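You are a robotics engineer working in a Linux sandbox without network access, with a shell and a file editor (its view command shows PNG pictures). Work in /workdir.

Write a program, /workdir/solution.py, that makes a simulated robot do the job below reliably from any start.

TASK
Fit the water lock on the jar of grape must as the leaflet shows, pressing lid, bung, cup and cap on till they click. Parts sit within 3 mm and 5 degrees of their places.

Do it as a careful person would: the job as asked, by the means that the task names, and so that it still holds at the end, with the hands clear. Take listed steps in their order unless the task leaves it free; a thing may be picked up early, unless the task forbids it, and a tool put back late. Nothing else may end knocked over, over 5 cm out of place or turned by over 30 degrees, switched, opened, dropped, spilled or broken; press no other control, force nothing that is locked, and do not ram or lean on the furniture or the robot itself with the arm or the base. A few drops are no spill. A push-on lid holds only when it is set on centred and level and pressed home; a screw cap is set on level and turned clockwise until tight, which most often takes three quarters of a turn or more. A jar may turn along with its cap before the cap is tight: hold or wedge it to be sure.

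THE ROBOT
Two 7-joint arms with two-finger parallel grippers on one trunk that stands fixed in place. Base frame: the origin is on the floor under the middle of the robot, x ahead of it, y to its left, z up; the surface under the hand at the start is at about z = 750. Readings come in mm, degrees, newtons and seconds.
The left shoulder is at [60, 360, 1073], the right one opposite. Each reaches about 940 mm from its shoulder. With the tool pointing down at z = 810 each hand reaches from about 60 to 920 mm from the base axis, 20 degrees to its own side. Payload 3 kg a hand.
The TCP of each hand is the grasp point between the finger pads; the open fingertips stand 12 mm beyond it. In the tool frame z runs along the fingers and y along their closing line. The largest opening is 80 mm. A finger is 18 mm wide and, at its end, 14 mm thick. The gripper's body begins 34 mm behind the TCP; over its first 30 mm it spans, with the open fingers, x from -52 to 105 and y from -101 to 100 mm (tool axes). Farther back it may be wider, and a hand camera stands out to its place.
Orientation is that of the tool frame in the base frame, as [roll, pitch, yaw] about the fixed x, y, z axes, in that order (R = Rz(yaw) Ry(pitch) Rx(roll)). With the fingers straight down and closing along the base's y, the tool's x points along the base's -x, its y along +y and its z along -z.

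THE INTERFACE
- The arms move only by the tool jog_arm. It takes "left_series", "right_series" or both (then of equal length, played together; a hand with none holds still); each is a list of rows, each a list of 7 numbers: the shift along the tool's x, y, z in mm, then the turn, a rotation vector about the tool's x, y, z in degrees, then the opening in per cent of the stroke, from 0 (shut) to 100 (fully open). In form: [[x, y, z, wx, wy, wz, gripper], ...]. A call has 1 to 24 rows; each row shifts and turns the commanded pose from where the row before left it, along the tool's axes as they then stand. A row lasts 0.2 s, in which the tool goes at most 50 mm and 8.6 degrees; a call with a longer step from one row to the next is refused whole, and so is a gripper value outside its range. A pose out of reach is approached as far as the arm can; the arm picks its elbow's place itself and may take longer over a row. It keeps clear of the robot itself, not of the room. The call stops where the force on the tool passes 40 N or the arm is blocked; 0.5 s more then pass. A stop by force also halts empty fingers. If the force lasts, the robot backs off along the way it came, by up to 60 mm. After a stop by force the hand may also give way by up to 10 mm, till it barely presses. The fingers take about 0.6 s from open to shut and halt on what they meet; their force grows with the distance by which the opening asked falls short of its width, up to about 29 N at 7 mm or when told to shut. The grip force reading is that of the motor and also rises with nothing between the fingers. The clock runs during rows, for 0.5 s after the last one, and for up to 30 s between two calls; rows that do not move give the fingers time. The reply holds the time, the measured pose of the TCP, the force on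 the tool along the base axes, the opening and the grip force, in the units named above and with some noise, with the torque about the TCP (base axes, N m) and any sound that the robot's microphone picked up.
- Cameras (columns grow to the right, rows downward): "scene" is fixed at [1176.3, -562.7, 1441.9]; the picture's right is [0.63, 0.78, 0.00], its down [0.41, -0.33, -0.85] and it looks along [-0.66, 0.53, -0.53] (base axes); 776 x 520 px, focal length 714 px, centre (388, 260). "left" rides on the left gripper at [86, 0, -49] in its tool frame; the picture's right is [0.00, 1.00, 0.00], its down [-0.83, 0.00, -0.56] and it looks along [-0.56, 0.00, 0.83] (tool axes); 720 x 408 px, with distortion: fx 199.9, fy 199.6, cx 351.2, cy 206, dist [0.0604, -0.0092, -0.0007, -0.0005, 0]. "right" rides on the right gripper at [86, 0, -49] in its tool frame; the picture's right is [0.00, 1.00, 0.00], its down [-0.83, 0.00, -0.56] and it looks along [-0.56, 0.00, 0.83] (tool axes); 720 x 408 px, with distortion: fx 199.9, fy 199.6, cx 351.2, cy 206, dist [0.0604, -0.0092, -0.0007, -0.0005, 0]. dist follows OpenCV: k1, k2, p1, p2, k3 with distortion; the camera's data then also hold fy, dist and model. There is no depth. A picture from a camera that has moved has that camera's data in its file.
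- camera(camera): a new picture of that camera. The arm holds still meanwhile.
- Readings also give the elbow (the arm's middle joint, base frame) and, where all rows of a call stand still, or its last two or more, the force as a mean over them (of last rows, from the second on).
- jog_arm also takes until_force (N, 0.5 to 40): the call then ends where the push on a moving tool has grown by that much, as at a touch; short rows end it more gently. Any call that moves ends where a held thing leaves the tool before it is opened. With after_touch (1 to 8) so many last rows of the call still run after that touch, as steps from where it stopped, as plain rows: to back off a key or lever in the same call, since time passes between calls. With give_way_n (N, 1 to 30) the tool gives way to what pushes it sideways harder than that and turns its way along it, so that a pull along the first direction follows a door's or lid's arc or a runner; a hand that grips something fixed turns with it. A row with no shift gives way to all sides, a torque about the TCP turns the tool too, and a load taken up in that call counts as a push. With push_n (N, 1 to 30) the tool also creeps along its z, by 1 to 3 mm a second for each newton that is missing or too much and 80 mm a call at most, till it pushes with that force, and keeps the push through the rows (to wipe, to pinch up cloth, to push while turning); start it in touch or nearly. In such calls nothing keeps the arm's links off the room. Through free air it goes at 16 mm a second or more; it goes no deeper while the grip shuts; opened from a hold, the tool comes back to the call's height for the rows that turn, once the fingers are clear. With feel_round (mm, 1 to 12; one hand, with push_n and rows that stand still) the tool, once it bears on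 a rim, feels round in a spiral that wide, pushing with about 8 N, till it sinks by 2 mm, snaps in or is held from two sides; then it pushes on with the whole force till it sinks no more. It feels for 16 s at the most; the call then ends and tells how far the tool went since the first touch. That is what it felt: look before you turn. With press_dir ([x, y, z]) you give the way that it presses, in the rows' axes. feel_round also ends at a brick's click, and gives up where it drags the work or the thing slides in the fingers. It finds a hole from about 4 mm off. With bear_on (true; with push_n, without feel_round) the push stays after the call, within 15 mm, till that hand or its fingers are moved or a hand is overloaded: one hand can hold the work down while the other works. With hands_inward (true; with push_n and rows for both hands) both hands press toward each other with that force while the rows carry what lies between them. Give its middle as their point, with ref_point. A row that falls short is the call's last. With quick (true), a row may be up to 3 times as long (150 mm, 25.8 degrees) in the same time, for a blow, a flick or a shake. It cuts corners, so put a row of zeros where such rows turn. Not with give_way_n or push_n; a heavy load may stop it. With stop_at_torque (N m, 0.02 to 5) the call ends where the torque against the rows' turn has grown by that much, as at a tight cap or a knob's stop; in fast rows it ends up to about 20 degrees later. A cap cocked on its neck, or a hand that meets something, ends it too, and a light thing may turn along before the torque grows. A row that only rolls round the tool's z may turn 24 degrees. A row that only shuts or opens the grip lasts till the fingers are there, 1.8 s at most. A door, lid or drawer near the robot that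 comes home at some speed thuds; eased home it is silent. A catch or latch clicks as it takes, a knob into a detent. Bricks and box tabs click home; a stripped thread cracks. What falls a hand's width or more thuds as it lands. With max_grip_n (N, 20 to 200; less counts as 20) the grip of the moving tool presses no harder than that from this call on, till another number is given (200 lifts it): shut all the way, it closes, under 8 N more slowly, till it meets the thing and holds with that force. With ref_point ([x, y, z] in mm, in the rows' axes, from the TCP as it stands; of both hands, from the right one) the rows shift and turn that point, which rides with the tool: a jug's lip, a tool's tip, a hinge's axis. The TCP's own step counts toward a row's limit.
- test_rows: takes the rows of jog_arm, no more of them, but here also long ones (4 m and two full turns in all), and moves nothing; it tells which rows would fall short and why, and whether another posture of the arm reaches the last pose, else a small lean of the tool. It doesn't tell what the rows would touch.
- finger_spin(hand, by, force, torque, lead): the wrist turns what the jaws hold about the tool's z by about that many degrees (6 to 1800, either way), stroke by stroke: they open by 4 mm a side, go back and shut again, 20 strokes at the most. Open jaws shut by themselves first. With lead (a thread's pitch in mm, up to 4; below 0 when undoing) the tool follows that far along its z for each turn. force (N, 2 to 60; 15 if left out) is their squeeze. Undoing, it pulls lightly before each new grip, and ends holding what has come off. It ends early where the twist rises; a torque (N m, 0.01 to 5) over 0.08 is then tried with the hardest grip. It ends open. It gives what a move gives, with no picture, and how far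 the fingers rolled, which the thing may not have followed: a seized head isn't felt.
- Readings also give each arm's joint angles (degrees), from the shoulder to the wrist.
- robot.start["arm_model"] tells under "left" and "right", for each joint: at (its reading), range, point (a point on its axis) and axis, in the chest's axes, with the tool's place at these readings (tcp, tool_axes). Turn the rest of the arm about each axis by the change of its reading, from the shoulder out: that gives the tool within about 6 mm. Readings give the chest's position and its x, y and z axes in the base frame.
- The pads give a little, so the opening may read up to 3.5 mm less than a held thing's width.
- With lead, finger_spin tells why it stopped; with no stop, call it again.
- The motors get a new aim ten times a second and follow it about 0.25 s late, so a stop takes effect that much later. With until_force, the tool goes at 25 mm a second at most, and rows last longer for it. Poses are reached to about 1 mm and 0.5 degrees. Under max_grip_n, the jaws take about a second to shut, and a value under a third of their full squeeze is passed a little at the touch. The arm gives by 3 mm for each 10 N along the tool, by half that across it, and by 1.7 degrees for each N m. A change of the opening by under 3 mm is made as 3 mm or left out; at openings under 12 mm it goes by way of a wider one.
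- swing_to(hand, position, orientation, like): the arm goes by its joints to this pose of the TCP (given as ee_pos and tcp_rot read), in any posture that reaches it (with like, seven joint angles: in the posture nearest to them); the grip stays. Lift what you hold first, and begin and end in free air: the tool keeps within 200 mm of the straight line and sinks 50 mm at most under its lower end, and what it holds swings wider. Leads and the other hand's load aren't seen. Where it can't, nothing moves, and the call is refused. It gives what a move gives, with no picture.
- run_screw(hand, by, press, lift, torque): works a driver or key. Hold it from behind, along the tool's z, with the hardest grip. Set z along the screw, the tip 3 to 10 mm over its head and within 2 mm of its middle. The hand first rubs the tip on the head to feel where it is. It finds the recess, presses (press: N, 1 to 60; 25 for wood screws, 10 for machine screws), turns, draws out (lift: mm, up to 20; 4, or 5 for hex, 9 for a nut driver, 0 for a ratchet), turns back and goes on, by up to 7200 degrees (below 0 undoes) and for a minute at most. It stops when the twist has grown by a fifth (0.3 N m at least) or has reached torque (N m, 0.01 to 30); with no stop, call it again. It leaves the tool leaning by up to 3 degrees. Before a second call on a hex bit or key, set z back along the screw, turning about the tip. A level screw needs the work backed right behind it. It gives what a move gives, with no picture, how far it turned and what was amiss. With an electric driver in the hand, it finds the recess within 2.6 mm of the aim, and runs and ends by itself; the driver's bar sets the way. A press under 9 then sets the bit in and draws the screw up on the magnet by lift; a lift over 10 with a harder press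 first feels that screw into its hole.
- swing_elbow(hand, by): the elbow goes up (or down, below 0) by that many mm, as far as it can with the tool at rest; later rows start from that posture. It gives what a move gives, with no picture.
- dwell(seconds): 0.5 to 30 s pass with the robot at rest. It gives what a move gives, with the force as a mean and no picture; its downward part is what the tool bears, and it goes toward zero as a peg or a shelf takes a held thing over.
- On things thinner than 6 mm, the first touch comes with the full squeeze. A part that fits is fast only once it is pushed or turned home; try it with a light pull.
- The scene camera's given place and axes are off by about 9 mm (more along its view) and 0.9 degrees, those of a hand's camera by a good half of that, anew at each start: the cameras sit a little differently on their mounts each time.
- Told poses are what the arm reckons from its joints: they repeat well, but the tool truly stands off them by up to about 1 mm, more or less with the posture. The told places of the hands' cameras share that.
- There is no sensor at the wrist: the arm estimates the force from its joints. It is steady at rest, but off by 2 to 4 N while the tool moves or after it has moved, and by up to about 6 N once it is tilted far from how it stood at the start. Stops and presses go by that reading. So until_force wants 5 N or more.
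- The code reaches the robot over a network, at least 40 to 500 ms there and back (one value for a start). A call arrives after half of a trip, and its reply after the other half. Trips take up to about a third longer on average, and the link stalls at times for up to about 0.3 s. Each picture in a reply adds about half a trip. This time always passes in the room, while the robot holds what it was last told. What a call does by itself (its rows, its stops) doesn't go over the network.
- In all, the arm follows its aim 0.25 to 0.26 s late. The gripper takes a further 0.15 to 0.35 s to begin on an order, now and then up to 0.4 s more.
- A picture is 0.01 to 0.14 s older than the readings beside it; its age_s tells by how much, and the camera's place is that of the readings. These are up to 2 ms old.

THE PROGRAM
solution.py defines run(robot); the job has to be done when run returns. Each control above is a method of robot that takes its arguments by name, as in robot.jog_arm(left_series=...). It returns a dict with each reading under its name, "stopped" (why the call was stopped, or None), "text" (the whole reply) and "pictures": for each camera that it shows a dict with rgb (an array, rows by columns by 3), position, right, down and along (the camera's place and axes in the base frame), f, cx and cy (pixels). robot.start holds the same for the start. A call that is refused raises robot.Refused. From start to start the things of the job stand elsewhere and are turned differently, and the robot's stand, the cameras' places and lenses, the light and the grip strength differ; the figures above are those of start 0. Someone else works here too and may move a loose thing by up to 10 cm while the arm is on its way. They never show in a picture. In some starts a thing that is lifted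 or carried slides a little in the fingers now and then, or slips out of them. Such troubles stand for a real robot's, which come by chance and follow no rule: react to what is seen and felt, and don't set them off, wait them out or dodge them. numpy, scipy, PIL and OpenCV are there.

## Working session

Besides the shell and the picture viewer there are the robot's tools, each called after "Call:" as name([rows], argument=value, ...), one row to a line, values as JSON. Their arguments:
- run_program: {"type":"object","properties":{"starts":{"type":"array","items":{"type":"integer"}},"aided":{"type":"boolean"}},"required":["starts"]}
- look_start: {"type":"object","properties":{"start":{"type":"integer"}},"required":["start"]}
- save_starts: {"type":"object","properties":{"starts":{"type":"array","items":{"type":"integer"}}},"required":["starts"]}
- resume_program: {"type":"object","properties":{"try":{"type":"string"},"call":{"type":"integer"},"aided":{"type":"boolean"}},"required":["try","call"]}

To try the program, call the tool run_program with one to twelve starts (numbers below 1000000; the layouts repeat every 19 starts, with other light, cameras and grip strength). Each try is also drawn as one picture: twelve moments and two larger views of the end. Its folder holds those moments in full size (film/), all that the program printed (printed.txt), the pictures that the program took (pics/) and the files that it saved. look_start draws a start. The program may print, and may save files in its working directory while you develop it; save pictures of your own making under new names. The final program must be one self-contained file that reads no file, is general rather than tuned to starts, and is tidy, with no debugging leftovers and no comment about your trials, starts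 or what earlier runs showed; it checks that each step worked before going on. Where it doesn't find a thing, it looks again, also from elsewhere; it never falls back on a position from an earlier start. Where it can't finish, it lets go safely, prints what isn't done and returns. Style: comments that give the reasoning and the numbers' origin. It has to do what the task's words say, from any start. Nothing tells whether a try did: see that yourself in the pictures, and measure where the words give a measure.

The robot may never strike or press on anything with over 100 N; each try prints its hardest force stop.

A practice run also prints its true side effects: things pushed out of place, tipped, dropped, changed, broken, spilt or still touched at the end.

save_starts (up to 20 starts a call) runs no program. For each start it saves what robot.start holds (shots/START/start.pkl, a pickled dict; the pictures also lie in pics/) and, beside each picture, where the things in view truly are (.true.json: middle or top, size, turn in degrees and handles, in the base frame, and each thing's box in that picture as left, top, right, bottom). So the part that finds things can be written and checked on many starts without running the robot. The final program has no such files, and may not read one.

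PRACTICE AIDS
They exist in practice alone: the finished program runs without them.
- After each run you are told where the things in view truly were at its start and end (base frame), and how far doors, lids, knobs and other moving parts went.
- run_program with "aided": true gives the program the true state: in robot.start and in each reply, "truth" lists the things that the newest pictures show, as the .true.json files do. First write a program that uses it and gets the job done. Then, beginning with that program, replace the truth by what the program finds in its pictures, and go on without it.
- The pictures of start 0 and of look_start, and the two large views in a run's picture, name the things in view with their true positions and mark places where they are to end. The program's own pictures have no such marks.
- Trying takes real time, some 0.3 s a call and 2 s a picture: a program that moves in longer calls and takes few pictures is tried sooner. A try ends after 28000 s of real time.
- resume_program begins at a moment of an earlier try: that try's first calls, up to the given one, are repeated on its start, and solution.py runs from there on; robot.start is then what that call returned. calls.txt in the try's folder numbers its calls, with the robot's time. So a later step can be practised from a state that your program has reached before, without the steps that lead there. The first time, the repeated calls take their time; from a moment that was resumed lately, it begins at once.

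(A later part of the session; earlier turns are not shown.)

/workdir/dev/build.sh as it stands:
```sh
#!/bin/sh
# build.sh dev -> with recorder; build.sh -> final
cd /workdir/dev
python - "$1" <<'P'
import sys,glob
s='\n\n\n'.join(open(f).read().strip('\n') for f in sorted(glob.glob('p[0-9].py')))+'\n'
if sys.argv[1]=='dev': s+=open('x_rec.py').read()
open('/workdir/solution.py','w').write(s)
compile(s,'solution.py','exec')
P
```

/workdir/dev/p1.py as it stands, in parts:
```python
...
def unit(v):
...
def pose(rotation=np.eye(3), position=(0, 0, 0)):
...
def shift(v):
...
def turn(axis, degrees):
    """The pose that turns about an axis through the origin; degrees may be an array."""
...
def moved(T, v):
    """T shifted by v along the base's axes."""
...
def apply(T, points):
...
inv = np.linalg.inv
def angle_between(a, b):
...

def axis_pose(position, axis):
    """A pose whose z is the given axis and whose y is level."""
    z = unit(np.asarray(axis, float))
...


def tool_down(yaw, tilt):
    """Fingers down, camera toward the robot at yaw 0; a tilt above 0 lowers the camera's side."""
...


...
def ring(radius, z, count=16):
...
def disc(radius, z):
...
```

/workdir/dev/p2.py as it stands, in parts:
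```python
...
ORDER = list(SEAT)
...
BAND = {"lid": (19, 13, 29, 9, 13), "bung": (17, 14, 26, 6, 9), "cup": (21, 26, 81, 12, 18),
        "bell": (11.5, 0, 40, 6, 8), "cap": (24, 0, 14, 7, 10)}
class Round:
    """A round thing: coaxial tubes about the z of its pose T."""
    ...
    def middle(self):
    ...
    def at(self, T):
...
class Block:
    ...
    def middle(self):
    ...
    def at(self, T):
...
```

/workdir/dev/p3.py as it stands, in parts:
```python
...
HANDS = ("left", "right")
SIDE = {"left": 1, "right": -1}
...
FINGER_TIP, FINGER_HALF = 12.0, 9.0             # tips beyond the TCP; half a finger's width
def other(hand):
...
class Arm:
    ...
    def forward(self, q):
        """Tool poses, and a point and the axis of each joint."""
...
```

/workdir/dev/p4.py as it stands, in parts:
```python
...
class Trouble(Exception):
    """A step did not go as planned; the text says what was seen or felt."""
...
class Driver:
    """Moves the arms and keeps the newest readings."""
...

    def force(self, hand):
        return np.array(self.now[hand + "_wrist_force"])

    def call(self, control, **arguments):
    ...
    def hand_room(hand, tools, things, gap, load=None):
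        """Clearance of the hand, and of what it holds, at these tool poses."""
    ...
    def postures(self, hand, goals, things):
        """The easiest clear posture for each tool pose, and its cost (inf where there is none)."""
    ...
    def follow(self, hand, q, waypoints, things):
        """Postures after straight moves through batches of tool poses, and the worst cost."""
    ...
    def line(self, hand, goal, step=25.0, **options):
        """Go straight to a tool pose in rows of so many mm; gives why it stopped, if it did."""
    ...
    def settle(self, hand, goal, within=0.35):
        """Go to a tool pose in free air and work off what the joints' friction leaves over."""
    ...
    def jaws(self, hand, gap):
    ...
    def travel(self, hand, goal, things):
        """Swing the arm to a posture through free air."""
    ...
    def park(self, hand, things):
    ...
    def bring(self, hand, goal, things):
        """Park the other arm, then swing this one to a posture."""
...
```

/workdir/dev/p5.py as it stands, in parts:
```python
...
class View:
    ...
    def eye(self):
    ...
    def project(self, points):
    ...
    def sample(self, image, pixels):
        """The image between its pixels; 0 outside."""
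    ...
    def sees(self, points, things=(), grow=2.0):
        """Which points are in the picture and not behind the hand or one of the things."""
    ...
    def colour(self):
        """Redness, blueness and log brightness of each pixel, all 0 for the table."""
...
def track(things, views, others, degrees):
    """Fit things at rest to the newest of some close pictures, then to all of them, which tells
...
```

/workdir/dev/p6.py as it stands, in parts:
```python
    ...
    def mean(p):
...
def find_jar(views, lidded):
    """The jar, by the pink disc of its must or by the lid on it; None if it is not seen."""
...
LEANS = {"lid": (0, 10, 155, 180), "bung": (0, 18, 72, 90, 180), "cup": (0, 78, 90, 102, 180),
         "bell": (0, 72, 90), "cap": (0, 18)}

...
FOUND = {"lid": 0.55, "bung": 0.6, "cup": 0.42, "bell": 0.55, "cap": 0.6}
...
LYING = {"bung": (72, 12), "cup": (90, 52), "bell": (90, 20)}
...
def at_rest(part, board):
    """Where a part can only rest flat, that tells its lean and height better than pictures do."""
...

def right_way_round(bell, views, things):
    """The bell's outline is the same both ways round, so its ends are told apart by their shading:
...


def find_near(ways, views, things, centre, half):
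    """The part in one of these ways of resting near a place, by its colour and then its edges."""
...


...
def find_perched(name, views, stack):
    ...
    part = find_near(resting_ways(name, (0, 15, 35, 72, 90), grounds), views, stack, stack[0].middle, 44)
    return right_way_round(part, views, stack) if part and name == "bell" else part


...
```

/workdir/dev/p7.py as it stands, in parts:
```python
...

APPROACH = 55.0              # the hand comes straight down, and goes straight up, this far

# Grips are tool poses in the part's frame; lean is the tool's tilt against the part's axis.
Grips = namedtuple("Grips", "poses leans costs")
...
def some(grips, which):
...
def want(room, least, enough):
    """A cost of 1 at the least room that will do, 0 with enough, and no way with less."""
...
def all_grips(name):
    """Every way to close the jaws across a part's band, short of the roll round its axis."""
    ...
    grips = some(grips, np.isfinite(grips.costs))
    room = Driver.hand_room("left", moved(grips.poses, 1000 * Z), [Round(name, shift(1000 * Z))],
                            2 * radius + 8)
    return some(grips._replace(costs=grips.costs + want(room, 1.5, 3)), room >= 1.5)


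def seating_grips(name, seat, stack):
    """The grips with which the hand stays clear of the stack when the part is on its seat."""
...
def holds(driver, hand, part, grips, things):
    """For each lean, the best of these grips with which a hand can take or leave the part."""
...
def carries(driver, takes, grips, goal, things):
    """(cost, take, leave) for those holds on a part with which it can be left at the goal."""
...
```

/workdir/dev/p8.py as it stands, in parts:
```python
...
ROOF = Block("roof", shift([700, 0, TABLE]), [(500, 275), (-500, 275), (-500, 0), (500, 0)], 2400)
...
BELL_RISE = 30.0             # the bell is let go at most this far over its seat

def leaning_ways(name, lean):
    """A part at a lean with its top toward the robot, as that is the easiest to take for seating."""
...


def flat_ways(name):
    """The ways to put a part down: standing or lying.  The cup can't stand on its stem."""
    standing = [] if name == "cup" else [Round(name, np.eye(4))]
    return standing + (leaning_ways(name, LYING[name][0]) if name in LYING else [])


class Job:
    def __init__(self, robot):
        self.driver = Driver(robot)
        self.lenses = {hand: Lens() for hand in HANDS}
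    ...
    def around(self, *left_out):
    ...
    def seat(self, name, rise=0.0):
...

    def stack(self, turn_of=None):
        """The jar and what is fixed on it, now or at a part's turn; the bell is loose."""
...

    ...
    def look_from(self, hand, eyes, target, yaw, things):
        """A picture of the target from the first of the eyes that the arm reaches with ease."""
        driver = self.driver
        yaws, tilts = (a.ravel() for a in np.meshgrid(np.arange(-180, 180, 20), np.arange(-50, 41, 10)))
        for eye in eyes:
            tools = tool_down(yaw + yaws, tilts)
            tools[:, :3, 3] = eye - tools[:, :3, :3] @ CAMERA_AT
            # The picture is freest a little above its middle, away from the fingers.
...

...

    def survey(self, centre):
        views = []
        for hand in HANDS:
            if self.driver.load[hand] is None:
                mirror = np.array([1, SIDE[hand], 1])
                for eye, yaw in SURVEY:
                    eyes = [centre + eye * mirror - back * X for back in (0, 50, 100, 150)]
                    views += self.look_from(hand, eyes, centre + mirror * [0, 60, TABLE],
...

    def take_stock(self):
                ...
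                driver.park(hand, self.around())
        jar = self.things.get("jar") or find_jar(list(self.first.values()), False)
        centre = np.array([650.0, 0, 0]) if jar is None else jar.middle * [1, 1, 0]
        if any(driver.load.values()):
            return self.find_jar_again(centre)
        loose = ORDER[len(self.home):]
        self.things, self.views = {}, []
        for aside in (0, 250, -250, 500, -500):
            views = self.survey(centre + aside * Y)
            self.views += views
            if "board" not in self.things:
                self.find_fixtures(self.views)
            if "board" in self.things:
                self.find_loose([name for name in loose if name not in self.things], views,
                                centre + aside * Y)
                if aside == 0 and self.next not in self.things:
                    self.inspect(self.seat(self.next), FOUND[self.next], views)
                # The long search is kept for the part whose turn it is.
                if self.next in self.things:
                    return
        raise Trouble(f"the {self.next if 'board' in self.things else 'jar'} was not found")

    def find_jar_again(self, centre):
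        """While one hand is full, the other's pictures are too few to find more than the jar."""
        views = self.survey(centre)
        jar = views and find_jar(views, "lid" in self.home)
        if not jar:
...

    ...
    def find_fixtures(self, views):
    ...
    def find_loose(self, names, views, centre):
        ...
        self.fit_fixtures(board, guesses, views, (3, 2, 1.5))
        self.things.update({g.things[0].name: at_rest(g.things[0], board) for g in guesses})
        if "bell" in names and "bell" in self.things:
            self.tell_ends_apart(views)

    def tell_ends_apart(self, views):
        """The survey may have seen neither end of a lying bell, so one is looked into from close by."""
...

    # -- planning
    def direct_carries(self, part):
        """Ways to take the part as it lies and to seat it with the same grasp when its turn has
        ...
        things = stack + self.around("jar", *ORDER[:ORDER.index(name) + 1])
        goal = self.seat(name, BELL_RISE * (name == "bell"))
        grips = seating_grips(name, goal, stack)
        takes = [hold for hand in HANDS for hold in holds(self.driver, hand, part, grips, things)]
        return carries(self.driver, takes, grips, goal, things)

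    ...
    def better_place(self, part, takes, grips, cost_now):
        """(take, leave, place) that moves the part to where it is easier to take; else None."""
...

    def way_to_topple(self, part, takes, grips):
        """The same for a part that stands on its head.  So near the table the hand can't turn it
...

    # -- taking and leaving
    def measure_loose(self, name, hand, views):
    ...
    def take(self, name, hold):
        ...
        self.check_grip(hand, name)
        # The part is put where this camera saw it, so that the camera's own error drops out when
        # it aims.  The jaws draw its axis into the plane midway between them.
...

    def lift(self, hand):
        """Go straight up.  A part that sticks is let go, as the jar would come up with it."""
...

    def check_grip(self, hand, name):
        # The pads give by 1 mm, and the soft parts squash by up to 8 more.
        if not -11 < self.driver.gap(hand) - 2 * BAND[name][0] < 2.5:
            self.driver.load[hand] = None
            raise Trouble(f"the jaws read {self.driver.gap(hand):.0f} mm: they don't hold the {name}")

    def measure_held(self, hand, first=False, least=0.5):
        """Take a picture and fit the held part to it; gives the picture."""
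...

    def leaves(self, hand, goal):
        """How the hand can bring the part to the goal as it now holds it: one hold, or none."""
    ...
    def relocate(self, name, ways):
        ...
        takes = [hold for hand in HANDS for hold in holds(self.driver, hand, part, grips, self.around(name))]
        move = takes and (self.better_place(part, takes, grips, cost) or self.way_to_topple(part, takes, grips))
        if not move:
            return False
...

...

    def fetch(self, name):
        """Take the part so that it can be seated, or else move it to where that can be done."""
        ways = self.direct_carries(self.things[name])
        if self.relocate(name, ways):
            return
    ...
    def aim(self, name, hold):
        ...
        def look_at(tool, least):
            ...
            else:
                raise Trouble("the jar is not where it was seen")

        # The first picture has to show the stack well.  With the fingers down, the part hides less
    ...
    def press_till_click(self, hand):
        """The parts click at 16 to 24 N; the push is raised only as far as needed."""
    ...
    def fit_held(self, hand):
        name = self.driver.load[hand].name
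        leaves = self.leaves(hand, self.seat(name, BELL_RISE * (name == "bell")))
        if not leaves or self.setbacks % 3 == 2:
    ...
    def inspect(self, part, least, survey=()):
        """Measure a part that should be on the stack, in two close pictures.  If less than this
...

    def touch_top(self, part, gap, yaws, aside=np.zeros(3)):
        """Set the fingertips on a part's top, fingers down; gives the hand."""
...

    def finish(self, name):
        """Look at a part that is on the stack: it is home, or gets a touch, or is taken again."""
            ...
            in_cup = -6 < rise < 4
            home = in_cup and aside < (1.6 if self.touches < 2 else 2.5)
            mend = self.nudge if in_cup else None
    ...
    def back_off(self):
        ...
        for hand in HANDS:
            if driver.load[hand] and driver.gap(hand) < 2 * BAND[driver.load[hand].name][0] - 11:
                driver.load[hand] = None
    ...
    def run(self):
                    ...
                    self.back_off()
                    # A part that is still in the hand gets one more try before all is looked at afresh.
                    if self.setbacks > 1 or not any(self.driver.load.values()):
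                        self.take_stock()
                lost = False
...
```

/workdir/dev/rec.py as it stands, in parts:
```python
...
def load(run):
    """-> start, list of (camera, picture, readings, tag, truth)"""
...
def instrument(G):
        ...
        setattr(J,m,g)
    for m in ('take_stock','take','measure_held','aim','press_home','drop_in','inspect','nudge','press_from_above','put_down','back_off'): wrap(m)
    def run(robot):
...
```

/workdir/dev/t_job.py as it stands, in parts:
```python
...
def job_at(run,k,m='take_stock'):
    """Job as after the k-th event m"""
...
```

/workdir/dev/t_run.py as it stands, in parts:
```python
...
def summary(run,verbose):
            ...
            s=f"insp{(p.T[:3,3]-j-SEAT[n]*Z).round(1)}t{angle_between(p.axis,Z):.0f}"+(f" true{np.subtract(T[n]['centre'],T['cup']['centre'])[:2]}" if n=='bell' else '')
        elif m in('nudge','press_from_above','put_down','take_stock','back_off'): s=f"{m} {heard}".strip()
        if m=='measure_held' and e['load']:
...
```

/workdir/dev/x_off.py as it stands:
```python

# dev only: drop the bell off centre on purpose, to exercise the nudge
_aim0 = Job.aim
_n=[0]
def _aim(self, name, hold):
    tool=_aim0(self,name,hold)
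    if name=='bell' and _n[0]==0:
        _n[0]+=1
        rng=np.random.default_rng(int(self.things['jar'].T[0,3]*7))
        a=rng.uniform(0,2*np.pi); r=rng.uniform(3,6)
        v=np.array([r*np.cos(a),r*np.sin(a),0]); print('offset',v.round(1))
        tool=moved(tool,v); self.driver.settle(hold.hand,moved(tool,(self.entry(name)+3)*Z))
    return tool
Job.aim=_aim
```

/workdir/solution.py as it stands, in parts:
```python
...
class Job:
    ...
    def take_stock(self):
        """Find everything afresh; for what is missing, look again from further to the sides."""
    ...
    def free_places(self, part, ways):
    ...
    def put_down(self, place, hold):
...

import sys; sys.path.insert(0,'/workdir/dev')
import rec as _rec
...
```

```bash
cd /workdir/dev; python - <<'E'
s=open('p6.py').read()
a=s.index('def right_way_round'); b=s.index('def find_near')
s=s[:a]+'''def right_way_round(part, views, things):
    """The bell's and the cap's outlines are the same both ways round, so their ends are told apart
    by the shading: the inside is darker than the rim by 0.4 or more (log brightness) in the open
    end, and by 0.15 at most in the closed one.  Close views count for more."""
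    if part.name not in ("bell", "cap"):
        return part
    (bore, radius), evidence = part.tubes[0, :2], 0
    for view in views:
        for h, sign in ((0, -1), (part.height, 1)):
            rim, inside = apply(part.T, ring((bore + radius) / 2, h)), apply(part.T, disc(bore - 2.7, h))
            sight = view.eye - rim.mean(0)
            if angle_between(sight, sign * part.axis) < 66 and view.sees(rim, things).all():
                rim, inside = (view.sample(view.colour()[2], view.project(p)) for p in (rim, inside))
                evidence += sign * (np.median(rim) - np.percentile(inside, 25) - 0.3) / (sight @ sight)
    return part.at(part.T @ shift(part.height * Z) @ turn(X, 180)) if evidence > 0 else part


'''+s[b:]
s=s.replace('''    return right_way_round(part, views, stack) if part and name == "bell" else part''','''    return part and right_way_round(part, views, stack)''')
s=s.replace('''"cap": (0, 18)}''','''"cap": (0, 18, 90)}''')
open('p6.py','w').write(s)

s=open('p8.py').read()
def rep(a,b):
    global s
    assert s.count(a)==1,(s.count(a),a)
    s=s.replace(a,b)
def cut(a,b,new):
    global s
    i=s.index(a); j=s.index(b,i); s=s[:i]+new+s[j:]
cut('def leaning_ways','class Job','''def flat_ways(name):
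    """The ways to put a part down: standing, or lying with its top toward the robot, as that is
    the easiest to take for seating.  The cup can't stand on its stem."""
    standing = [np.eye(4)] * (name != "cup")
    lying = [turn(Z, yaw) @ turn(Y, LYING[name][0]) for yaw in (180, 135, 225, 90, 270) if name in LYING]
    return [Round(name, T) for T in standing + lying]


''')
cut('    def way_to_topple','    # -- taking and leaving','')
rep('''        move = takes and (self.better_place(part, takes, grips, cost) or self.way_to_topple(part, takes, grips))
''','''        move = takes and self.better_place(part, takes, grips, cost)
''')
rep('''    def survey(self, centre):
        views = []
        for hand in HANDS:
''','''    def survey(self, centre):
        driver, views = self.driver, []
        for hand in HANDS:
            if driver.hand_room(hand, driver.tool(hand), [ROOF], driver.OPEN, driver.load[hand]) < 10:
                driver.park(hand, self.around())
        for hand in HANDS:
''')
rep('''            if self.driver.load[hand] is None:
                mirror''','''            if driver.load[hand] is None:
                mirror''')
cut('''        driver = self.driver
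        for hand in HANDS:
            if driver.hand_room(hand, driver.tool(hand), [ROOF], driver.OPEN, driver.load[hand]) < 10:
                driver.park(hand, self.around())
        jar = self''','        raise Trouble(f"the {self.next if','''        jar = self.things.get("jar") or find_jar(list(self.first.values()), False)
        centre = np.array([650.0, 0, 0]) if jar is None else jar.middle * [1, 1, 0]
        loose = ORDER[len(self.home):]
        for aside in (0, 250, -250, 500, -500):
            views = self.survey(centre + aside * Y)
            if aside == 0:
                self.things, self.views = {}, []
            self.views += views
            if "board" not in self.things:
                self.find_fixtures(self.views)
            if "board" in self.things:
                self.find_loose([name for name in loose if name not in self.things], views,
                                centre + aside * Y)
                if aside == 0 and self.next not in self.things:
                    self.inspect(self.seat(self.next), FOUND[self.next], views)
                # The long search is kept for the part whose turn it is.
                if self.next in self.things:
                    return
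''')
rep('''    def find_jar_again(self, centre):''','''    def find_jar_again(self):''')
rep('''        views = self.survey(centre)
        jar = views and''','''        views = self.survey(self.things["jar"].middle * [1, 1, 0])
        jar = views and''')
rep('''            else:
                raise Trouble("the jar is not where it was seen")''','''            else:
                self.find_jar_again()
                raise Trouble("the jar was not where it had been seen")''')
rep('''        self.things.update({g.things[0].name: at_rest(g.things[0], board) for g in guesses})
        if "bell" in names and "bell" in self.things:
            self.tell_ends_apart(views)
''','''        for part in (guess.things[0] for guess in guesses):
            self.things[part.name] = at_rest(right_way_round(part, views, tall), board)
        if "bell" in names and "bell" in self.things:
            self.look_into_bell()
''')
cut('    def tell_ends_apart','    # -- planning','''    def look_into_bell(self):
        """The survey may have seen neither end of a lying bell, so one is looked into from close by."""
        bell, others = self.things["bell"], self.around("bell", "board")
        ends = sorted((bell.axis, -bell.axis), key=lambda end: end[0]) if abs(bell.axis[2]) < 0.5 else []
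        for end, hand in itertools.product(ends, sorted(HANDS, key=lambda hand: -SIDE[hand] * bell.middle[1])):
            eyes = [bell.middle + far * unit(end + Z) for far in (180, 240, 320)]
            if views := self.look_from(hand, eyes, bell.middle, 0, self.around()):
                newest, _ = track([bell], views, others, (2, 2, 4))
                if newest.agreement > FOUND["bell"]:
                    bell = right_way_round(newest.things[0], views, others)
                    self.things["bell"] = at_rest(bell, self.things["board"])
                    return

''')
# take: split off the bookkeeping
cut('''        # The part is put where this camera saw it, so''','    def lift','''        # The part is put where this camera saw it, so that the camera's own error drops out when it aims.
        part = self.origin = self.things.pop(name)
        self.note_load(hand, part.at(moved(part.T, middle - part.middle)))
        self.lift(hand)
        self.measure_held(hand, first=True)

    def note_load(self, hand, part):
        """The jaws have shut on a part; they draw its axis into the plane midway between them."""
        T = inv(self.driver.tool(hand)) @ part.T
        axis, band = unit(T[:3, 2] * [1, 0, 1]), np.clip(inv(T)[2, 3], *BAND[part.name][1:3])
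        foot = (T[:3, 3] + band * T[:3, 2]) * [1, 0, 1] - band * axis
        self.taken = part.at(pose(np.column_stack([np.cross(Y, axis), Y, axis]), foot))
        self.hand, self.driver.load[hand] = hand, self.taken

''')
cut('    def check_grip','    def measure_held','''    def check_grip(self, hand, name):
        if not self.driver.grips(hand, name):
            self.driver.load[hand] = None
            raise Trouble(f"the jaws read {self.driver.gap(hand):.0f} mm: they don't hold the {name}")

''')
rep('''    def fetch(self, name):
        """Take the part so that it can be seated, or else move it to where that can be done."""
        ways = self.direct_carries(self.things[name])
''','''    def turn_over(self, name):
        """So near the table one hand can't turn a part over: it takes it and passes it to the other."""
        grips = all_grips(name)
        grips = some(grips, np.abs(grips.leans) >= 150)
        takes = [hold for hand in HANDS
                 for hold in holds(self.driver, hand, self.things[name], grips, self.around(name))]
        if not takes:
            raise Trouble(f"no hand can take the {name}, which lies upside down")
        print(f"Turning the {name} over.")
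        hold = min(takes, key=lambda hold: hold.cost)
        self.take(name, hold)
        self.hand_over(hold.hand, other(hold.hand))

    def hand_over(self, giver, taker):
        """The taker comes at the part's top, with its jaws crosswise to the giver's."""
        driver, things, name = self.driver, self.around(), self.taken.name
        grips = seating_grips(name, self.goal(name), self.stack())
        grip = grips.poses[np.where(grips.leans == 0, grips.costs, np.inf).argmin()]
        offer, ready, grip = meeting(driver, giver, grip, things)
        driver.bring(giver, offer, things)
        driver.travel(taker, ready, things)
        wide = 2 * BAND[name][0] + 20
        driver.jaws(taker, wide)
        self.measure_held(giver)
        part = driver.load[giver].at(driver.tool(giver) @ driver.load[giver].T)
        driver.settle(taker, part.T @ grip @ shift(-30 * Z))
        if not driver.line(taker, part.T @ grip, 3, until_force=8):
            driver.jaws(taker, 0)
        empty = taker
        if driver.grips(taker, name):
            self.note_load(taker, part)
            empty, driver.load[giver] = giver, None
        driver.jaws(empty, wide)
        driver.line(empty, driver.tool(empty) @ shift(-STAND_OFF * Z), 12)
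        if empty == taker:
            raise Trouble(f"the {taker} hand did not get hold of the {name}")
        self.measure_held(taker, first=True)

    def fetch(self, name):
        """Take the part so that it can be seated, or else move it to where that can be done."""
        if self.things[name].axis[2] < -0.8:
            return self.turn_over(name)
        ways = self.direct_carries(self.things[name])
''')
rep('''        goal = self.seat(name, BELL_RISE * (name == "bell"))
        grips = seating_grips(name, goal, stack)
        takes = [hold for hand in HANDS for hold in holds(self.driver, hand, part, grips, things)]
        return carries(self.driver, takes, grips, goal, things)''','''        grips = seating_grips(name, self.goal(name), stack)
        takes = [hold for hand in HANDS for hold in holds(self.driver, hand, part, grips, things)]
        return carries(self.driver, takes, grips, self.goal(name), things)''')
rep('''self.leaves(hand, self.seat(name, BELL_RISE * (name == "bell")))''','''self.leaves(hand, self.goal(name))''')
rep('''    def stack(self, turn_of=None):''','''    def goal(self, name):
        """How far the hand has to bring a part."""
        return self.seat(name, BELL_RISE if name == "bell" else 0)

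    def stack(self, turn_of=None):''')
cut('    def touch_top','    def finish','''    def touch_top(self, part, gap, aside):
        """Set the fingertips on a part's top, fingers down and with the TCP so far aside along
        the closing line; gives the hand."""
        driver, things = self.driver, self.around()
        tools = moved(tool_down(np.arange(-180, 180, 20), 0), part.top) @ shift([0, aside, -FINGER_TIP])
        options = []
        for hand in HANDS:
            q, cost = driver.postures(hand, tools, things)
            above, worst = driver.follow(hand, q, [moved(tools, APPROACH * Z)], things)
            # The hand that looked at the part shares its camera's error, so it is preferred.
            cost = np.maximum(cost, worst) + 3 * (hand != self.hand)
            options.append((cost.min(), hand, above[cost.argmin()], tools[cost.argmin()]))
        cost, hand, above, tool = min(options, key=lambda option: option[0])
        if not np.isfinite(cost):
            raise Trouble(f"no hand reaches the {part.name}'s top")
        driver.bring(hand, above, things)
        driver.jaws(hand, gap)
        driver.settle(hand, moved(tool, 18 * Z))
        if not driver.line(hand, moved(tool, -5 * Z), 2, until_force=5):
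            raise Trouble(f"the fingers did not meet the {part.name}")
        if driver.tool(hand)[2, 3] - tool[2, 3] > 6:
            raise Trouble(f"the fingers met something over the {part.name}")
        return hand

    def press_from_above(self, part):
        """Let go, a part is free to centre itself; the fingertips span its top's rim."""
        hand = self.touch_top(part, 2 * BAND[part.name][0] - 20, 0)
        self.press_till_click(hand)
        self.lift(hand)
        if self.driver.clicks > 0:
            self.things[part.name] = self.seat(part.name)

    def nudge(self, bell):
        """Drag the bell to the middle by its top with one finger, the other staying outside the cup."""
        driver, gap = self.driver, 40
        off = (bell.middle - self.seat("bell").middle) * [1, 1, 0]
        hand = self.touch_top(bell, gap, gap / 2 + 7)
        # After a touch the hand barely presses; 1.2 mm further down it bears with about 4 N.
        down = moved(driver.tool(hand), -1.2 * Z)
        driver.line(hand, down)
        driver.line(hand, moved(down, -off), 0.7)
        self.lift(hand)
        self.things["bell"] = bell.at(moved(bell.T, -off / 2))

''')
rep('''(1.6 if self.touches < 2 else 2.5)''','''(1.6 if self.touches < 4 else 2.3)''')
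rep('''                    # A part that is still in the hand gets one more try before all is looked at afresh.
                    if self.setbacks > 1 or not any(self.driver.load.values()):
''','''                    if not any(self.driver.load.values()):
''')
rep('''            if driver.load[hand] and driver.gap(hand) < 2 * BAND[driver.load[hand].name][0] - 11:''','''            if driver.load[hand] and not driver.grips(hand, driver.load[hand].name):''')
open('p8.py','w').write(s)

s=open('p4.py').read()
rep('''    def force(self, hand):
        return np.array(self.now[hand + "_wrist_force"])
''','''    def grips(self, hand, name):
        """Whether the jaws are shut on a part: the pads give by 1 mm, soft parts by up to 8 more."""
        return self.asked[hand] == 0 and -11 < self.gap(hand) - 2 * BAND[name][0] < 2.5
''')
open('p4.py','w').write(s)

s=open('p7.py').read()
rep('''APPROACH = 55.0              # the hand comes straight down, and goes straight up, this far
''','''APPROACH = 55.0              # the hand comes straight down, and goes straight up, this far
STAND_OFF = 120.0            # the same for a hand that comes at the other hand
''')
s+='''

def meeting(driver, giver, grip, things):
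    """Postures for passing a part over, the hands facing each other: the giver's, the taker's at
    its stand-off, and the taker's grip rolled a quarter turn from the giver's."""
    taker, held = other(giver), driver.load[giver]
    ways = list(itertools.product((450, 600), (950, 1100), (-30, 0, 30), range(0, 360, 45), (-90, 90)))
    places = np.array([moved(turn(Z, yaw) @ axis_pose((0, 0, 0), SIDE[taker] * Y) @ turn(Z, roll), [x, 0, z])
                       for x, z, yaw, roll, _ in ways])
    grips = turn(Z, [way[-1] for way in ways]) @ grip
    offers, tools = places @ inv(held.T), places @ grips
    offer, giving = driver.postures(giver, offers, things)
    q, taking = driver.postures(taker, tools, things)
    ready, coming = driver.follow(taker, q, [tools @ shift(-STAND_OFF * Z)], things)
    _, going = driver.follow(giver, offer, [offers @ shift(-STAND_OFF * Z)], things)
    room = np.min([driver.hand_room(hand, T @ shift(-back * Z), things, driver.OPEN)
                   for hand, T in ((giver, offers), (taker, tools)) for back in (0, STAND_OFF)], 0)
    # Low is better, in case the part falls.
    cost = np.maximum(giving, going) + np.maximum(taking, coming) + want(room, 15, 40) + places[:, 2, 3] / 200
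    if not np.isfinite(cost.min()):
        raise Trouble("the hands have no place to meet")
    return offer[cost.argmin()], ready[cost.argmin()], grips[cost.argmin()]
'''
open('p7.py','w').write(s)
E
grep -n "\.force(" p*.py; cat > t_meet.py <<'E'
from t_job import *
import time
for run,k in (('016_start74',1),('019_start104',3),('018_start103',0),('018_start111',0)):
    L,J,e=job_at(run,k); name='bung' if '74' in run else 'cap'; part=J.things[name]
    if part.axis[2]>0: part=part.at(part.T@shift(part.height*Z)@turn(X,180))
    grips=all_grips(name); grips=some(grips,abs(grips.leans)>=150)
    takes=[h for hand in HANDS for h in holds(J.driver,hand,part,grips,J.around(name))]
    print(run,[(round(h.cost,1),h.hand[0],int(h.lean)) for h in takes])
    for hand in HANDS:
        own=[h for h in takes if h.hand==hand]
        if not own: continue
        h=min(own,key=lambda h:h.cost); J.driver.load=dict.fromkeys(HANDS); J.driver.load[hand]=part.at(inv(grips.poses[h.grip]))
        g=seating_grips(name,J.goal(name),J.stack(name)); grip=g.poses[np.where(g.leans==0,g.costs,np.inf).argmin()]
        t=time.time(); offer,ready,gr=meeting(J.driver,hand,grip,J.around(name))
        A=J.driver.arms[hand].forward(offer[None])[0][0]; B=J.driver.arms[other(hand)].forward(ready[None])[0][0]
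        print('  ',hand,round(time.time()-t,1),offer.round(),ready.round(),A[:3,3].round(),A[:3,2].round(1),A[:3,0].round(1),B[:3,0].round(1),grip[:3,3])
E
python t_meet.py
```

```text
016_start74 []Traceback (most recent call last):
  File "/workdir/dev/t_meet.py", line 4, in <module>
    L,J,e=job_at(run,k); name='bung' if '74' in run else 'cap'; part=J.things[name]
                                                                     ~~~~~~~~^^^^^^
KeyError: 'cap'
```

```bash
cd /workdir/dev; python - <<'E'
from t_job import *
L,J,e=job_at('016_start74',1); part=J.things['bung']; g=all_grips('bung')
print({n:t.middle.round() for n,t in J.things.items()})
for l in (180,170,160,150,140,-170,-160): print(l,(g.leans==l).sum(),g.costs[g.leans==l].min(),g.poses[g.leans==l][:,2,3].min())
for left in ((),('bell',),('board',)):
    print(left,[(round(h.cost,1),h.hand[0],int(h.lean)) for hand in HANDS for h in holds(J.driver,hand,part,g,J.around('bung',*left))])
L=load('019_start104'); print([list(e['things']) for e in L['events'] if e['m']=='take_stock'])
E
```

```text
{'jar': array([681., -25., 841.]), 'lid': array([681., -25., 928.]), 'board': array([661., -24., 750.]), 'leaflet': array([844., 197., 751.]), 'holder': array([ 721., -150.,  772.]), 'bung': array([500., 103., 763.]), 'cup': array([ 782., -194.,  779.]), 'bell': array([595.,  -3., 778.]), 'cap': array([ 520., -145.,  763.])}Traceback (most recent call last):
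  File "<stdin>", line 4, in <module>
    return umr_minimum(a, axis, None, out, keepdims, initial, where)
ValueError: zero-size array to reduction operation minimum which has no identity
```

```bash
cd /workdir/dev; python - <<'E'
s=open('p7.py').read()
a='''    room = Driver.hand_room("left", moved(grips.poses, 1000 * Z), [Round(name, shift(1000 * Z))],
                            2 * radius + 8)
'''
assert a in s
s=s.replace(a,'''    aloft = shift(2000 * Z)                      # well clear of the table
    room = Driver.hand_room("left", aloft @ grips.poses, [Round(name, aloft)], 2 * radius + 8)
''')
open('p7.py','w').write(s)
E
sed -i "s/('019_start104',3)/('019_start104',2)/" t_meet.py; python t_meet.py
```

```text
016_start74 [(np.float64(1.0), 'l', -170), (np.float64(1.6), 'l', -160), (np.float64(1.3), 'l', 150), (np.float64(1.4), 'l', 160), (np.float64(0.9), 'l', 170), (np.float64(0.2), 'l', 180), (np.float64(0.9), 'r', -170), (np.float64(1.4), 'r', -160), (np.float64(1.3), 'r', 150), (np.float64(1.4), 'r', 160), (np.float64(0.9), 'r', 170), (np.float64(0.2), 'r', 180)]
   left 0.4 [  15.   17.    9.  141.  112.   78. -160.] [ 11.  13. -10. 147.  92.  92. -70.] [450. -11. 950.] [-0. -1. -0.] [-0. -0. -1.] [-1.  0.  0.] [ 0.  0. 29.]
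   right 0.4 [ 22.  16.   2. 141. 113.  80. -69.] [   2.   12.   -1.  147.   91.   90. -160.] [450.  11. 950.] [-0.  1. -0.] [-1. -0. -0.] [ 0. -0. -1.] [ 0.  0. 29.]
019_start104 [(np.float64(0.3), 'l', -170), (np.float64(0.2), 'l', -160), (np.float64(0.5), 'l', -150), (np.float64(0.4), 'l', 150), (np.float64(0.2), 'l', 160), (np.float64(0.2), 'l', 170), (np.float64(0.1), 'l', 180), (np.float64(0.6), 'r', -170), (np.float64(0.3), 'r', -160), (np.float64(0.5), 'r', -150), (np.float64(0.4), 'r', 150), (np.float64(0.2), 'r', 160), (np.float64(0.6), 'r', 170), (np.float64(0.4), 'r', 180)]
   left 0.4 [  14.   16.    9.  141.  110.   79. -160.] [  7.  13.  -2. 147.  95.  89. -70.] [450.   2. 950.] [ 0. -1. -0.] [ 0. -0. -1.] [-1. -0.  0.] [0. 0. 3.]
   right 0.4 [  12.   14.   12.  135.   89.   71. -101.] [  9.  13.  -4. 147.  95.  89. -25.] [452.  -2. 952.] [-0.2  0.9 -0.2] [-0.7 -0.3 -0.7] [-0.7  0.   0.7] [0. 0. 3.]
018_start103 [(np.float64(1.2), 'l', -170), (np.float64(0.8), 'l', -160), (np.float64(2.0), 'l', -150), (np.float64(1.2), 'l', 150), (np.float64(2.2), 'l', 160), (np.float64(3.1), 'l', 170), (np.float64(1.4), 'r', -170), (np.float64(1.2), 'r', -160), (np.float64(2.8), 'r', -150), (np.float64(2.0), 'r', 150), (np.float64(1.5), 'r', 160), (np.float64(3.1), 'r', 170)]
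   left 0.5 [ 20.   7.   9. 142. 104.  57.  32.] [ -0.  13.   5. 147.  94.  87. -70.] [450.   3. 950.] [ 0.  -0.9 -0.3] [ 0.  -0.3  0.9] [-1. -0.  0.] [0. 0. 3.]
   right 0.5 [  20.    3.    1.  145.  118.   96. -150.] [ 20. -12. -15. 150.  93.  84. -49.] [ 450.   -3. 1100.] [-0.   0.9  0.3] [-0.   0.3 -0.9] [-1.  0.  0.] [0. 0. 3.]
018_start111 [(np.float64(0.3), 'l', -170), (np.float64(0.7), 'l', -160), (np.float64(0.8), 'l', -150), (np.float64(0.2), 'l', 150), (np.float64(0.2), 'l', 160), (np.float64(0.2), 'l', 170), (np.float64(0.1), 'l', 180), (np.float64(0.2), 'r', -170), (np.float64(0.3), 'r', -160), (np.float64(0.2), 'r', -150), (np.float64(0.3), 'r', 150), (np.float64(0.5), 'r', 160), (np.float64(0.7), 'r', 170), (np.float64(0.9), 'r', 180)]
   left 0.5 [ 20.  -6.   5. 144. 109.  74. -50.] [ 14. -12.  -9. 150.  93.  85.  41.] [4.5e+02 1.0e+00 1.1e+03] [-0. -1. -0.] [-1. -0.  0.] [0. 0. 1.] [0. 0. 3.]
   right 0.5 [  21.   -2.    1.  145.  114.   85. -146.] [ 10. -12.  -5. 150.  93.  86. -49.] [ 450.   -2. 1100.] [0.  1.  0.2] [-0.   0.2 -1. ] [-1. -0.  0.] [0. 0. 3.]
```

```bash
cd /workdir/dev; cat > x_flip.py <<'E'

# dev only: first lay a part upside down, to exercise the turning over
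_run0=Job.run
def _flip(self,name):
    global seating_grips
    part=self.things[name]; g=all_grips(name); up=some(g,np.abs(g.leans)<=20)
    hold=min([h for hand in HANDS for h in holds(self.driver,hand,part,up,self.around(name))],key=lambda h:h.cost)
    self.take(name,hold)
    down=some(g,(g.leans==180)&(g.poses[:,2,3]+12<=part.height-3)); keep=seating_grips
    seating_grips=lambda *a:down._replace(leans=0*down.leans)
    try: self.hand_over(hold.hand,other(hold.hand))
    finally: seating_grips=keep
    hand=other(hold.hand)
    for place in self.free_places(part,[Round(name,turn(X,180))]):
        for h in self.leaves(hand,place):
            self.put_down(place,h); print('flipped',name); return self.take_stock()
def _run(self):
    self.take_stock()
    for name in FLIP: _flip(self,name)
    _run0(self)
Job.run=_run
FLIP=['cap','bung']
E
cat > with.sh <<'E'
#!/bin/sh
cd /workdir/dev; ./build.sh dev; python - "$@" <<'P'
import sys
s=open('/workdir/solution.py').read(); i=s.index("import sys; sys.path.insert")
open('/workdir/solution.py','w').write(s[:i]+''.join(open(f).read()+'\n' for f in sys.argv[1:])+s[i:])
P
E
chmod +x with.sh; sed -i "s/'put_down','back_off')/'put_down','back_off','hand_over','find_jar_again')/" rec.py; sed -i "s/'take_stock','back_off'):/'take_stock','back_off','hand_over','find_jar_again'):/" t_run.py; sed -i 's/r=rng.uniform(3,6)/r=rng.uniform(2.5,4)/' x_off.py; ./with.sh x_flip.py x_off.py
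```

```text
(no output)
```

Call:
run_program(starts=[114,127], aided=true)

```text
start 114: the program crashed; ended at 64 s after 49 calls; force stops 0; side effects: lock cap is still touched; picture: runs/020_start114/film.png
truly, at the start (base frame, mm): water lock bell middle [674.0, -134.0, 778.0], turned -10.0 degrees; collared lid middle [574.0, -192.0, 771.0], turned -3.0 degrees; rubber bung middle [609.0, -74.0, 771.0], turned -29.0 degrees; water lock cup middle [483.0, 224.0, 779.0], turned 99.0 degrees; vented cap middle [678.0, 237.0, 765.0], turned -122.0 degrees; jar of grape must middle [570.0, 25.0, 840.0], turned 90.0 degrees; water lock leaflet middle [327.0, -226.0, 883.0], turned 95.0 degrees; wine board middle [590.0, 25.0, 768.0], turned 90.0 degrees
truly, at the end (base frame, mm): water lock bell middle [674.0, -134.0, 778.0], turned -10.0 degrees; collared lid middle [574.0, -192.0, 771.0], turned -3.0 degrees; rubber bung middle [609.0, -74.0, 771.0], turned -29.0 degrees; water lock cup middle [483.0, 224.0, 779.0], turned 98.0 degrees; vented cap middle [677.0, 237.0, 819.0], turned -122.0 degrees; jar of grape must middle [570.0, 25.0, 840.0], turned 90.0 degrees; wine board middle [590.0, 25.0, 768.0], turned 90.0 degrees
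Traceback (most recent call last):
  File "/workdir/dev/rec.py", line 67, in run
    try: run0(R[0])
         ~~~~^^^^^^
  File "solution.py", line 2002, in run
    Job(robot).run()
    ~~~~~~~~~~~~~~^^
  File "solution.py", line 2023, in _run
    for name in FLIP: _flip(self,name)
                      ~~~~~^^^^^^^^^^^
  File "solution.py", line 2015, in _flip
    try: self.hand_over(hold.hand,other(hold.hand))
         ~~~~~~~~~~~~~~^^^^^^^^^^^^^^^^^^^^^^^^^^^^
  File "/workdir/dev/rec.py", line 58, in g
    r=f(self,*a,**k); e['ret']=r if isinstance(r,np.ndarray) else None
  File "solution.py", line 1715, in hand_over
    offer, ready, grip = meeting(driver, giver, grip, things)
                         ~~~~~~~^^^^^^^^^^^^^^^^^^^^^^^^^^^^^
  File "solution.py", line 1317, in meeting
    raise Trouble("the hands have no place to meet")
<run_path>.Trouble: the hands have no place to meet

start 127: the program crashed; ended at 58 s after 48 calls; force stops 0; side effects: lock cap is still touched; picture: runs/020_start127/film.png
truly, at the start (base frame, mm): water lock bell middle [531.0, 54.0, 778.0], turned 102.0 degrees; collared lid middle [704.0, 184.0, 772.0], turned -116.0 degrees; rubber bung middle [514.0, -47.0, 765.0], turned 107.0 degrees; water lock cup middle [765.0, -158.0, 779.0], turned -151.0 degrees; vented cap middle [639.0, -152.0, 765.0], turned -89.0 degrees; jar of grape must middle [680.0, -25.0, 840.0], turned -90.0 degrees; wine board middle [660.0, -25.0, 768.0], turned -90.0 degrees; water lock leaflet middle [921.0, 223.0, 883.0], turned -94.0 degrees
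truly, at the end (base frame, mm): water lock bell middle [531.0, 54.0, 778.0], turned 102.0 degrees; collared lid middle [704.0, 184.0, 772.0], turned -116.0 degrees; rubber bung middle [514.0, -47.0, 765.0], turned 107.0 degrees; water lock cup middle [765.0, -158.0, 779.0], turned -151.0 degrees; vented cap middle [637.0, -152.0, 821.0], turned -89.0 degrees; jar of grape must middle [680.0, -25.0, 840.0], turned -90.0 degrees; wine board middle [660.0, -25.0, 768.0], turned -90.0 degrees
Traceback (most recent call last):
  File "/workdir/dev/rec.py", line 67, in run
    try: run0(R[0])
         ~~~~^^^^^^
  File "solution.py", line 2002, in run
    Job(robot).run()
    ~~~~~~~~~~~~~~^^
  File "solution.py", line 2023, in _run
    for name in FLIP: _flip(self,name)
                      ~~~~~^^^^^^^^^^^
  File "solution.py", line 2015, in _flip
    try: self.hand_over(hold.hand,other(hold.hand))
         ~~~~~~~~~~~~~~^^^^^^^^^^^^^^^^^^^^^^^^^^^^
  File "/workdir/dev/rec.py", line 58, in g
    r=f(self,*a,**k); e['ret']=r if isinstance(r,np.ndarray) else None
  File "solution.py", line 1715, in hand_over
    offer, ready, grip = meeting(driver, giver, grip, things)
                         ~~~~~~~^^^^^^^^^^^^^^^^^^^^^^^^^^^^^
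  File "solution.py", line 1317, in meeting
    raise Trouble("the hands have no place to meet")
<run_path>.Trouble: the hands have no place to meet
```

```bash
cd /workdir/dev; python - <<'E'
s=open('p7.py').read()
a=s.index("    places = np.array([moved(turn(Z, yaw) @ axis_pose"); b=s.index("    offer, giving")
s=s[:a]+'''    tools = np.array([shift([x, 0, z]) @ turn(Z, yaw) @ turn(X, 90 * SIDE[taker]) @ turn(Z, roll)
                      for x, z, yaw, roll, _ in ways])
    grips = turn(Z, [way[-1] for way in ways]) @ grip
    offers = tools @ inv(grips) @ inv(held.T)
'''+s[b:]
s=s.replace("places[:, 2, 3] / 200","tools[:, 2, 3] / 200")
open('p7.py','w').write(s)
s=open('p1.py').read()
a=s.index("def axis_pose"); b=s.index("def tool_down")
s=s[:a]+s[b:]
open('p1.py','w').write(s)
E
grep -n axis_pose p*.py; python t_meet.py | grep -v np.float | head -4; ./with.sh x_flip.py x_off.py
```

```text
   left 0.3 [  13.   15.    8.  143.  108.   81. -160.] [ 13.  13.  -8. 147.  96.  90. -70.] [450.  18. 950.] [-0. -1. -0.] [ 0.  0. -1.] [-1. -0. -0.] [ 0.  0. 29.]
   right 0.3 [ 21.  15.  -0. 143. 109.  82. -69.] [   5.   13.    0.  147.   95.   88. -160.] [450. -18. 950.] [-0.  1. -0.] [-1. -0.  0.] [ 0. -0. -1.] [ 0.  0. 29.]
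   left 0.4 [  14.   16.    9.  142.  110.   80. -160.] [  7.  13.  -2. 147.  95.  88. -70.] [450.   5. 950.] [ 0. -1. -0.] [ 0.  0. -1.] [-1.  0. -0.] [0. 0. 3.]
   right 0.4 [  11.   14.   12.  135.   88.   71. -101.] [  9.  13.  -4. 147.  95.  89. -25.] [452.  -4. 952.] [-0.2  0.9 -0.2] [-0.7 -0.3 -0.7] [-0.7 -0.   0.7] [0. 0. 3.]
```

Call:
run_program(starts=[114,127], aided=true)

```text
start 114: the program crashed; ended at 110 s after 86 calls; force stops 0; side effects: lock cap is still touched; picture: runs/021_start114/film.png
truly, at the start (base frame, mm): water lock bell middle [674.0, -134.0, 778.0], turned -10.0 degrees; collared lid middle [574.0, -192.0, 771.0], turned -3.0 degrees; rubber bung middle [609.0, -74.0, 771.0], turned -29.0 degrees; water lock cup middle [483.0, 224.0, 779.0], turned 99.0 degrees; vented cap middle [678.0, 237.0, 765.0], turned -122.0 degrees; jar of grape must middle [570.0, 25.0, 840.0], turned 90.0 degrees; water lock leaflet middle [327.0, -226.0, 883.0], turned 95.0 degrees; wine board middle [590.0, 25.0, 768.0], turned 90.0 degrees
truly, at the end (base frame, mm): water lock bell middle [674.0, -134.0, 778.0], turned -10.0 degrees; collared lid middle [574.0, -192.0, 771.0], turned -3.0 degrees; rubber bung middle [609.0, -75.0, 771.0], turned -29.0 degrees; water lock cup middle [486.0, 227.0, 779.0], turned 42.0 degrees; vented cap middle [608.0, -72.0, 792.0], turned 43.0 degrees; wine board middle [590.0, 25.0, 768.0], turned 90.0 degrees; jar of grape must middle [570.0, 25.0, 840.0], turned 90.0 degrees; water lock leaflet middle [327.0, -226.0, 883.0], turned 95.0 degrees
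/workdir/dev/rec.py:58: UserWarning: Gimbal lock detected. Setting third angle to zero since it is not possible to uniquely determine all angles.
  r=f(self,*a,**k); e['ret']=r if isinstance(r,np.ndarray) else None
Traceback (most recent call last):
  File "/workdir/dev/rec.py", line 67, in run
    try: run0(R[0])
         ~~~~^^^^^^
  File "solution.py", line 1995, in run
    Job(robot).run()
    ~~~~~~~~~~~~~~^^
  File "solution.py", line 2016, in _run
    for name in FLIP: _flip(self,name)
                      ~~~~~^^^^^^^^^^^
  File "solution.py", line 2005, in _flip
    self.take(name,hold)
    ~~~~~~~~~^^^^^^^^^^^
  File "/workdir/dev/rec.py", line 58, in g
    r=f(self,*a,**k); e['ret']=r if isinstance(r,np.ndarray) else None
  File "solution.py", line 1586, in take
    self.check_grip(hand, name)
    ~~~~~~~~~~~~~~~^^^^^^^^^^^^
  File "solution.py", line 1614, in check_grip
    raise Trouble(f"the jaws read {self.driver.gap(hand):.0f} mm: they don't hold the {name}")
<run_path>.Trouble: the jaws read 47 mm: they don't hold the bung

start 127: the program crashed; ended at 184 s after 137 calls; force stops 0; side effects: none; picture: runs/021_start127/film.png
truly, at the start (base frame, mm): water lock bell middle [531.0, 54.0, 778.0], turned 102.0 degrees; collared lid middle [704.0, 184.0, 772.0], turned -116.0 degrees; rubber bung middle [514.0, -47.0, 765.0], turned 107.0 degrees; water lock cup middle [765.0, -158.0, 779.0], turned -151.0 degrees; vented cap middle [639.0, -152.0, 765.0], turned -89.0 degrees; jar of grape must middle [680.0, -25.0, 840.0], turned -90.0 degrees; wine board middle [660.0, -25.0, 768.0], turned -90.0 degrees; water lock leaflet middle [921.0, 223.0, 883.0], turned -94.0 degrees
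truly, at the end (base frame, mm): water lock bell middle [531.0, 54.0, 778.0], turned 103.0 degrees; collared lid middle [704.0, 184.0, 772.0], turned -116.0 degrees; rubber bung middle [475.0, -40.0, 763.0], turned 38.0 degrees; water lock cup middle [762.0, -159.0, 779.0], turned -162.0 degrees; vented cap middle [580.0, -177.0, 765.0], turned -138.0 degrees; jar of grape must middle [680.0, -25.0, 840.0], turned -90.0 degrees; wine board middle [660.0, -25.0, 768.0], turned -90.0 degrees
/workdir/dev/rec.py:58: UserWarning: Gimbal lock detected. Setting third angle to zero since it is not possible to uniquely determine all angles.
  r=f(self,*a,**k); e['ret']=r if isinstance(r,np.ndarray) else None
flipped cap
Traceback (most recent call last):
  File "/workdir/dev/rec.py", line 67, in run
    try: run0(R[0])
         ~~~~^^^^^^
  File "solution.py", line 1995, in run
    Job(robot).run()
    ~~~~~~~~~~~~~~^^
  File "solution.py", line 2016, in _run
    for name in FLIP: _flip(self,name)
                      ~~~~~^^^^^^^^^^^
  File "solution.py", line 2005, in _flip
    self.take(name,hold)
    ~~~~~~~~~^^^^^^^^^^^
  File "/workdir/dev/rec.py", line 58, in g
    r=f(self,*a,**k); e['ret']=r if isinstance(r,np.ndarray) else None
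  File "solution.py", line 1590, in take
    self.lift(hand)
    ~~~~~~~~~^^^^^^
  File "solution.py", line 1609, in lift
    raise Trouble(f"the {name} did not come up with the hand")
<run_path>.Trouble: the bung did not come up with the hand
```

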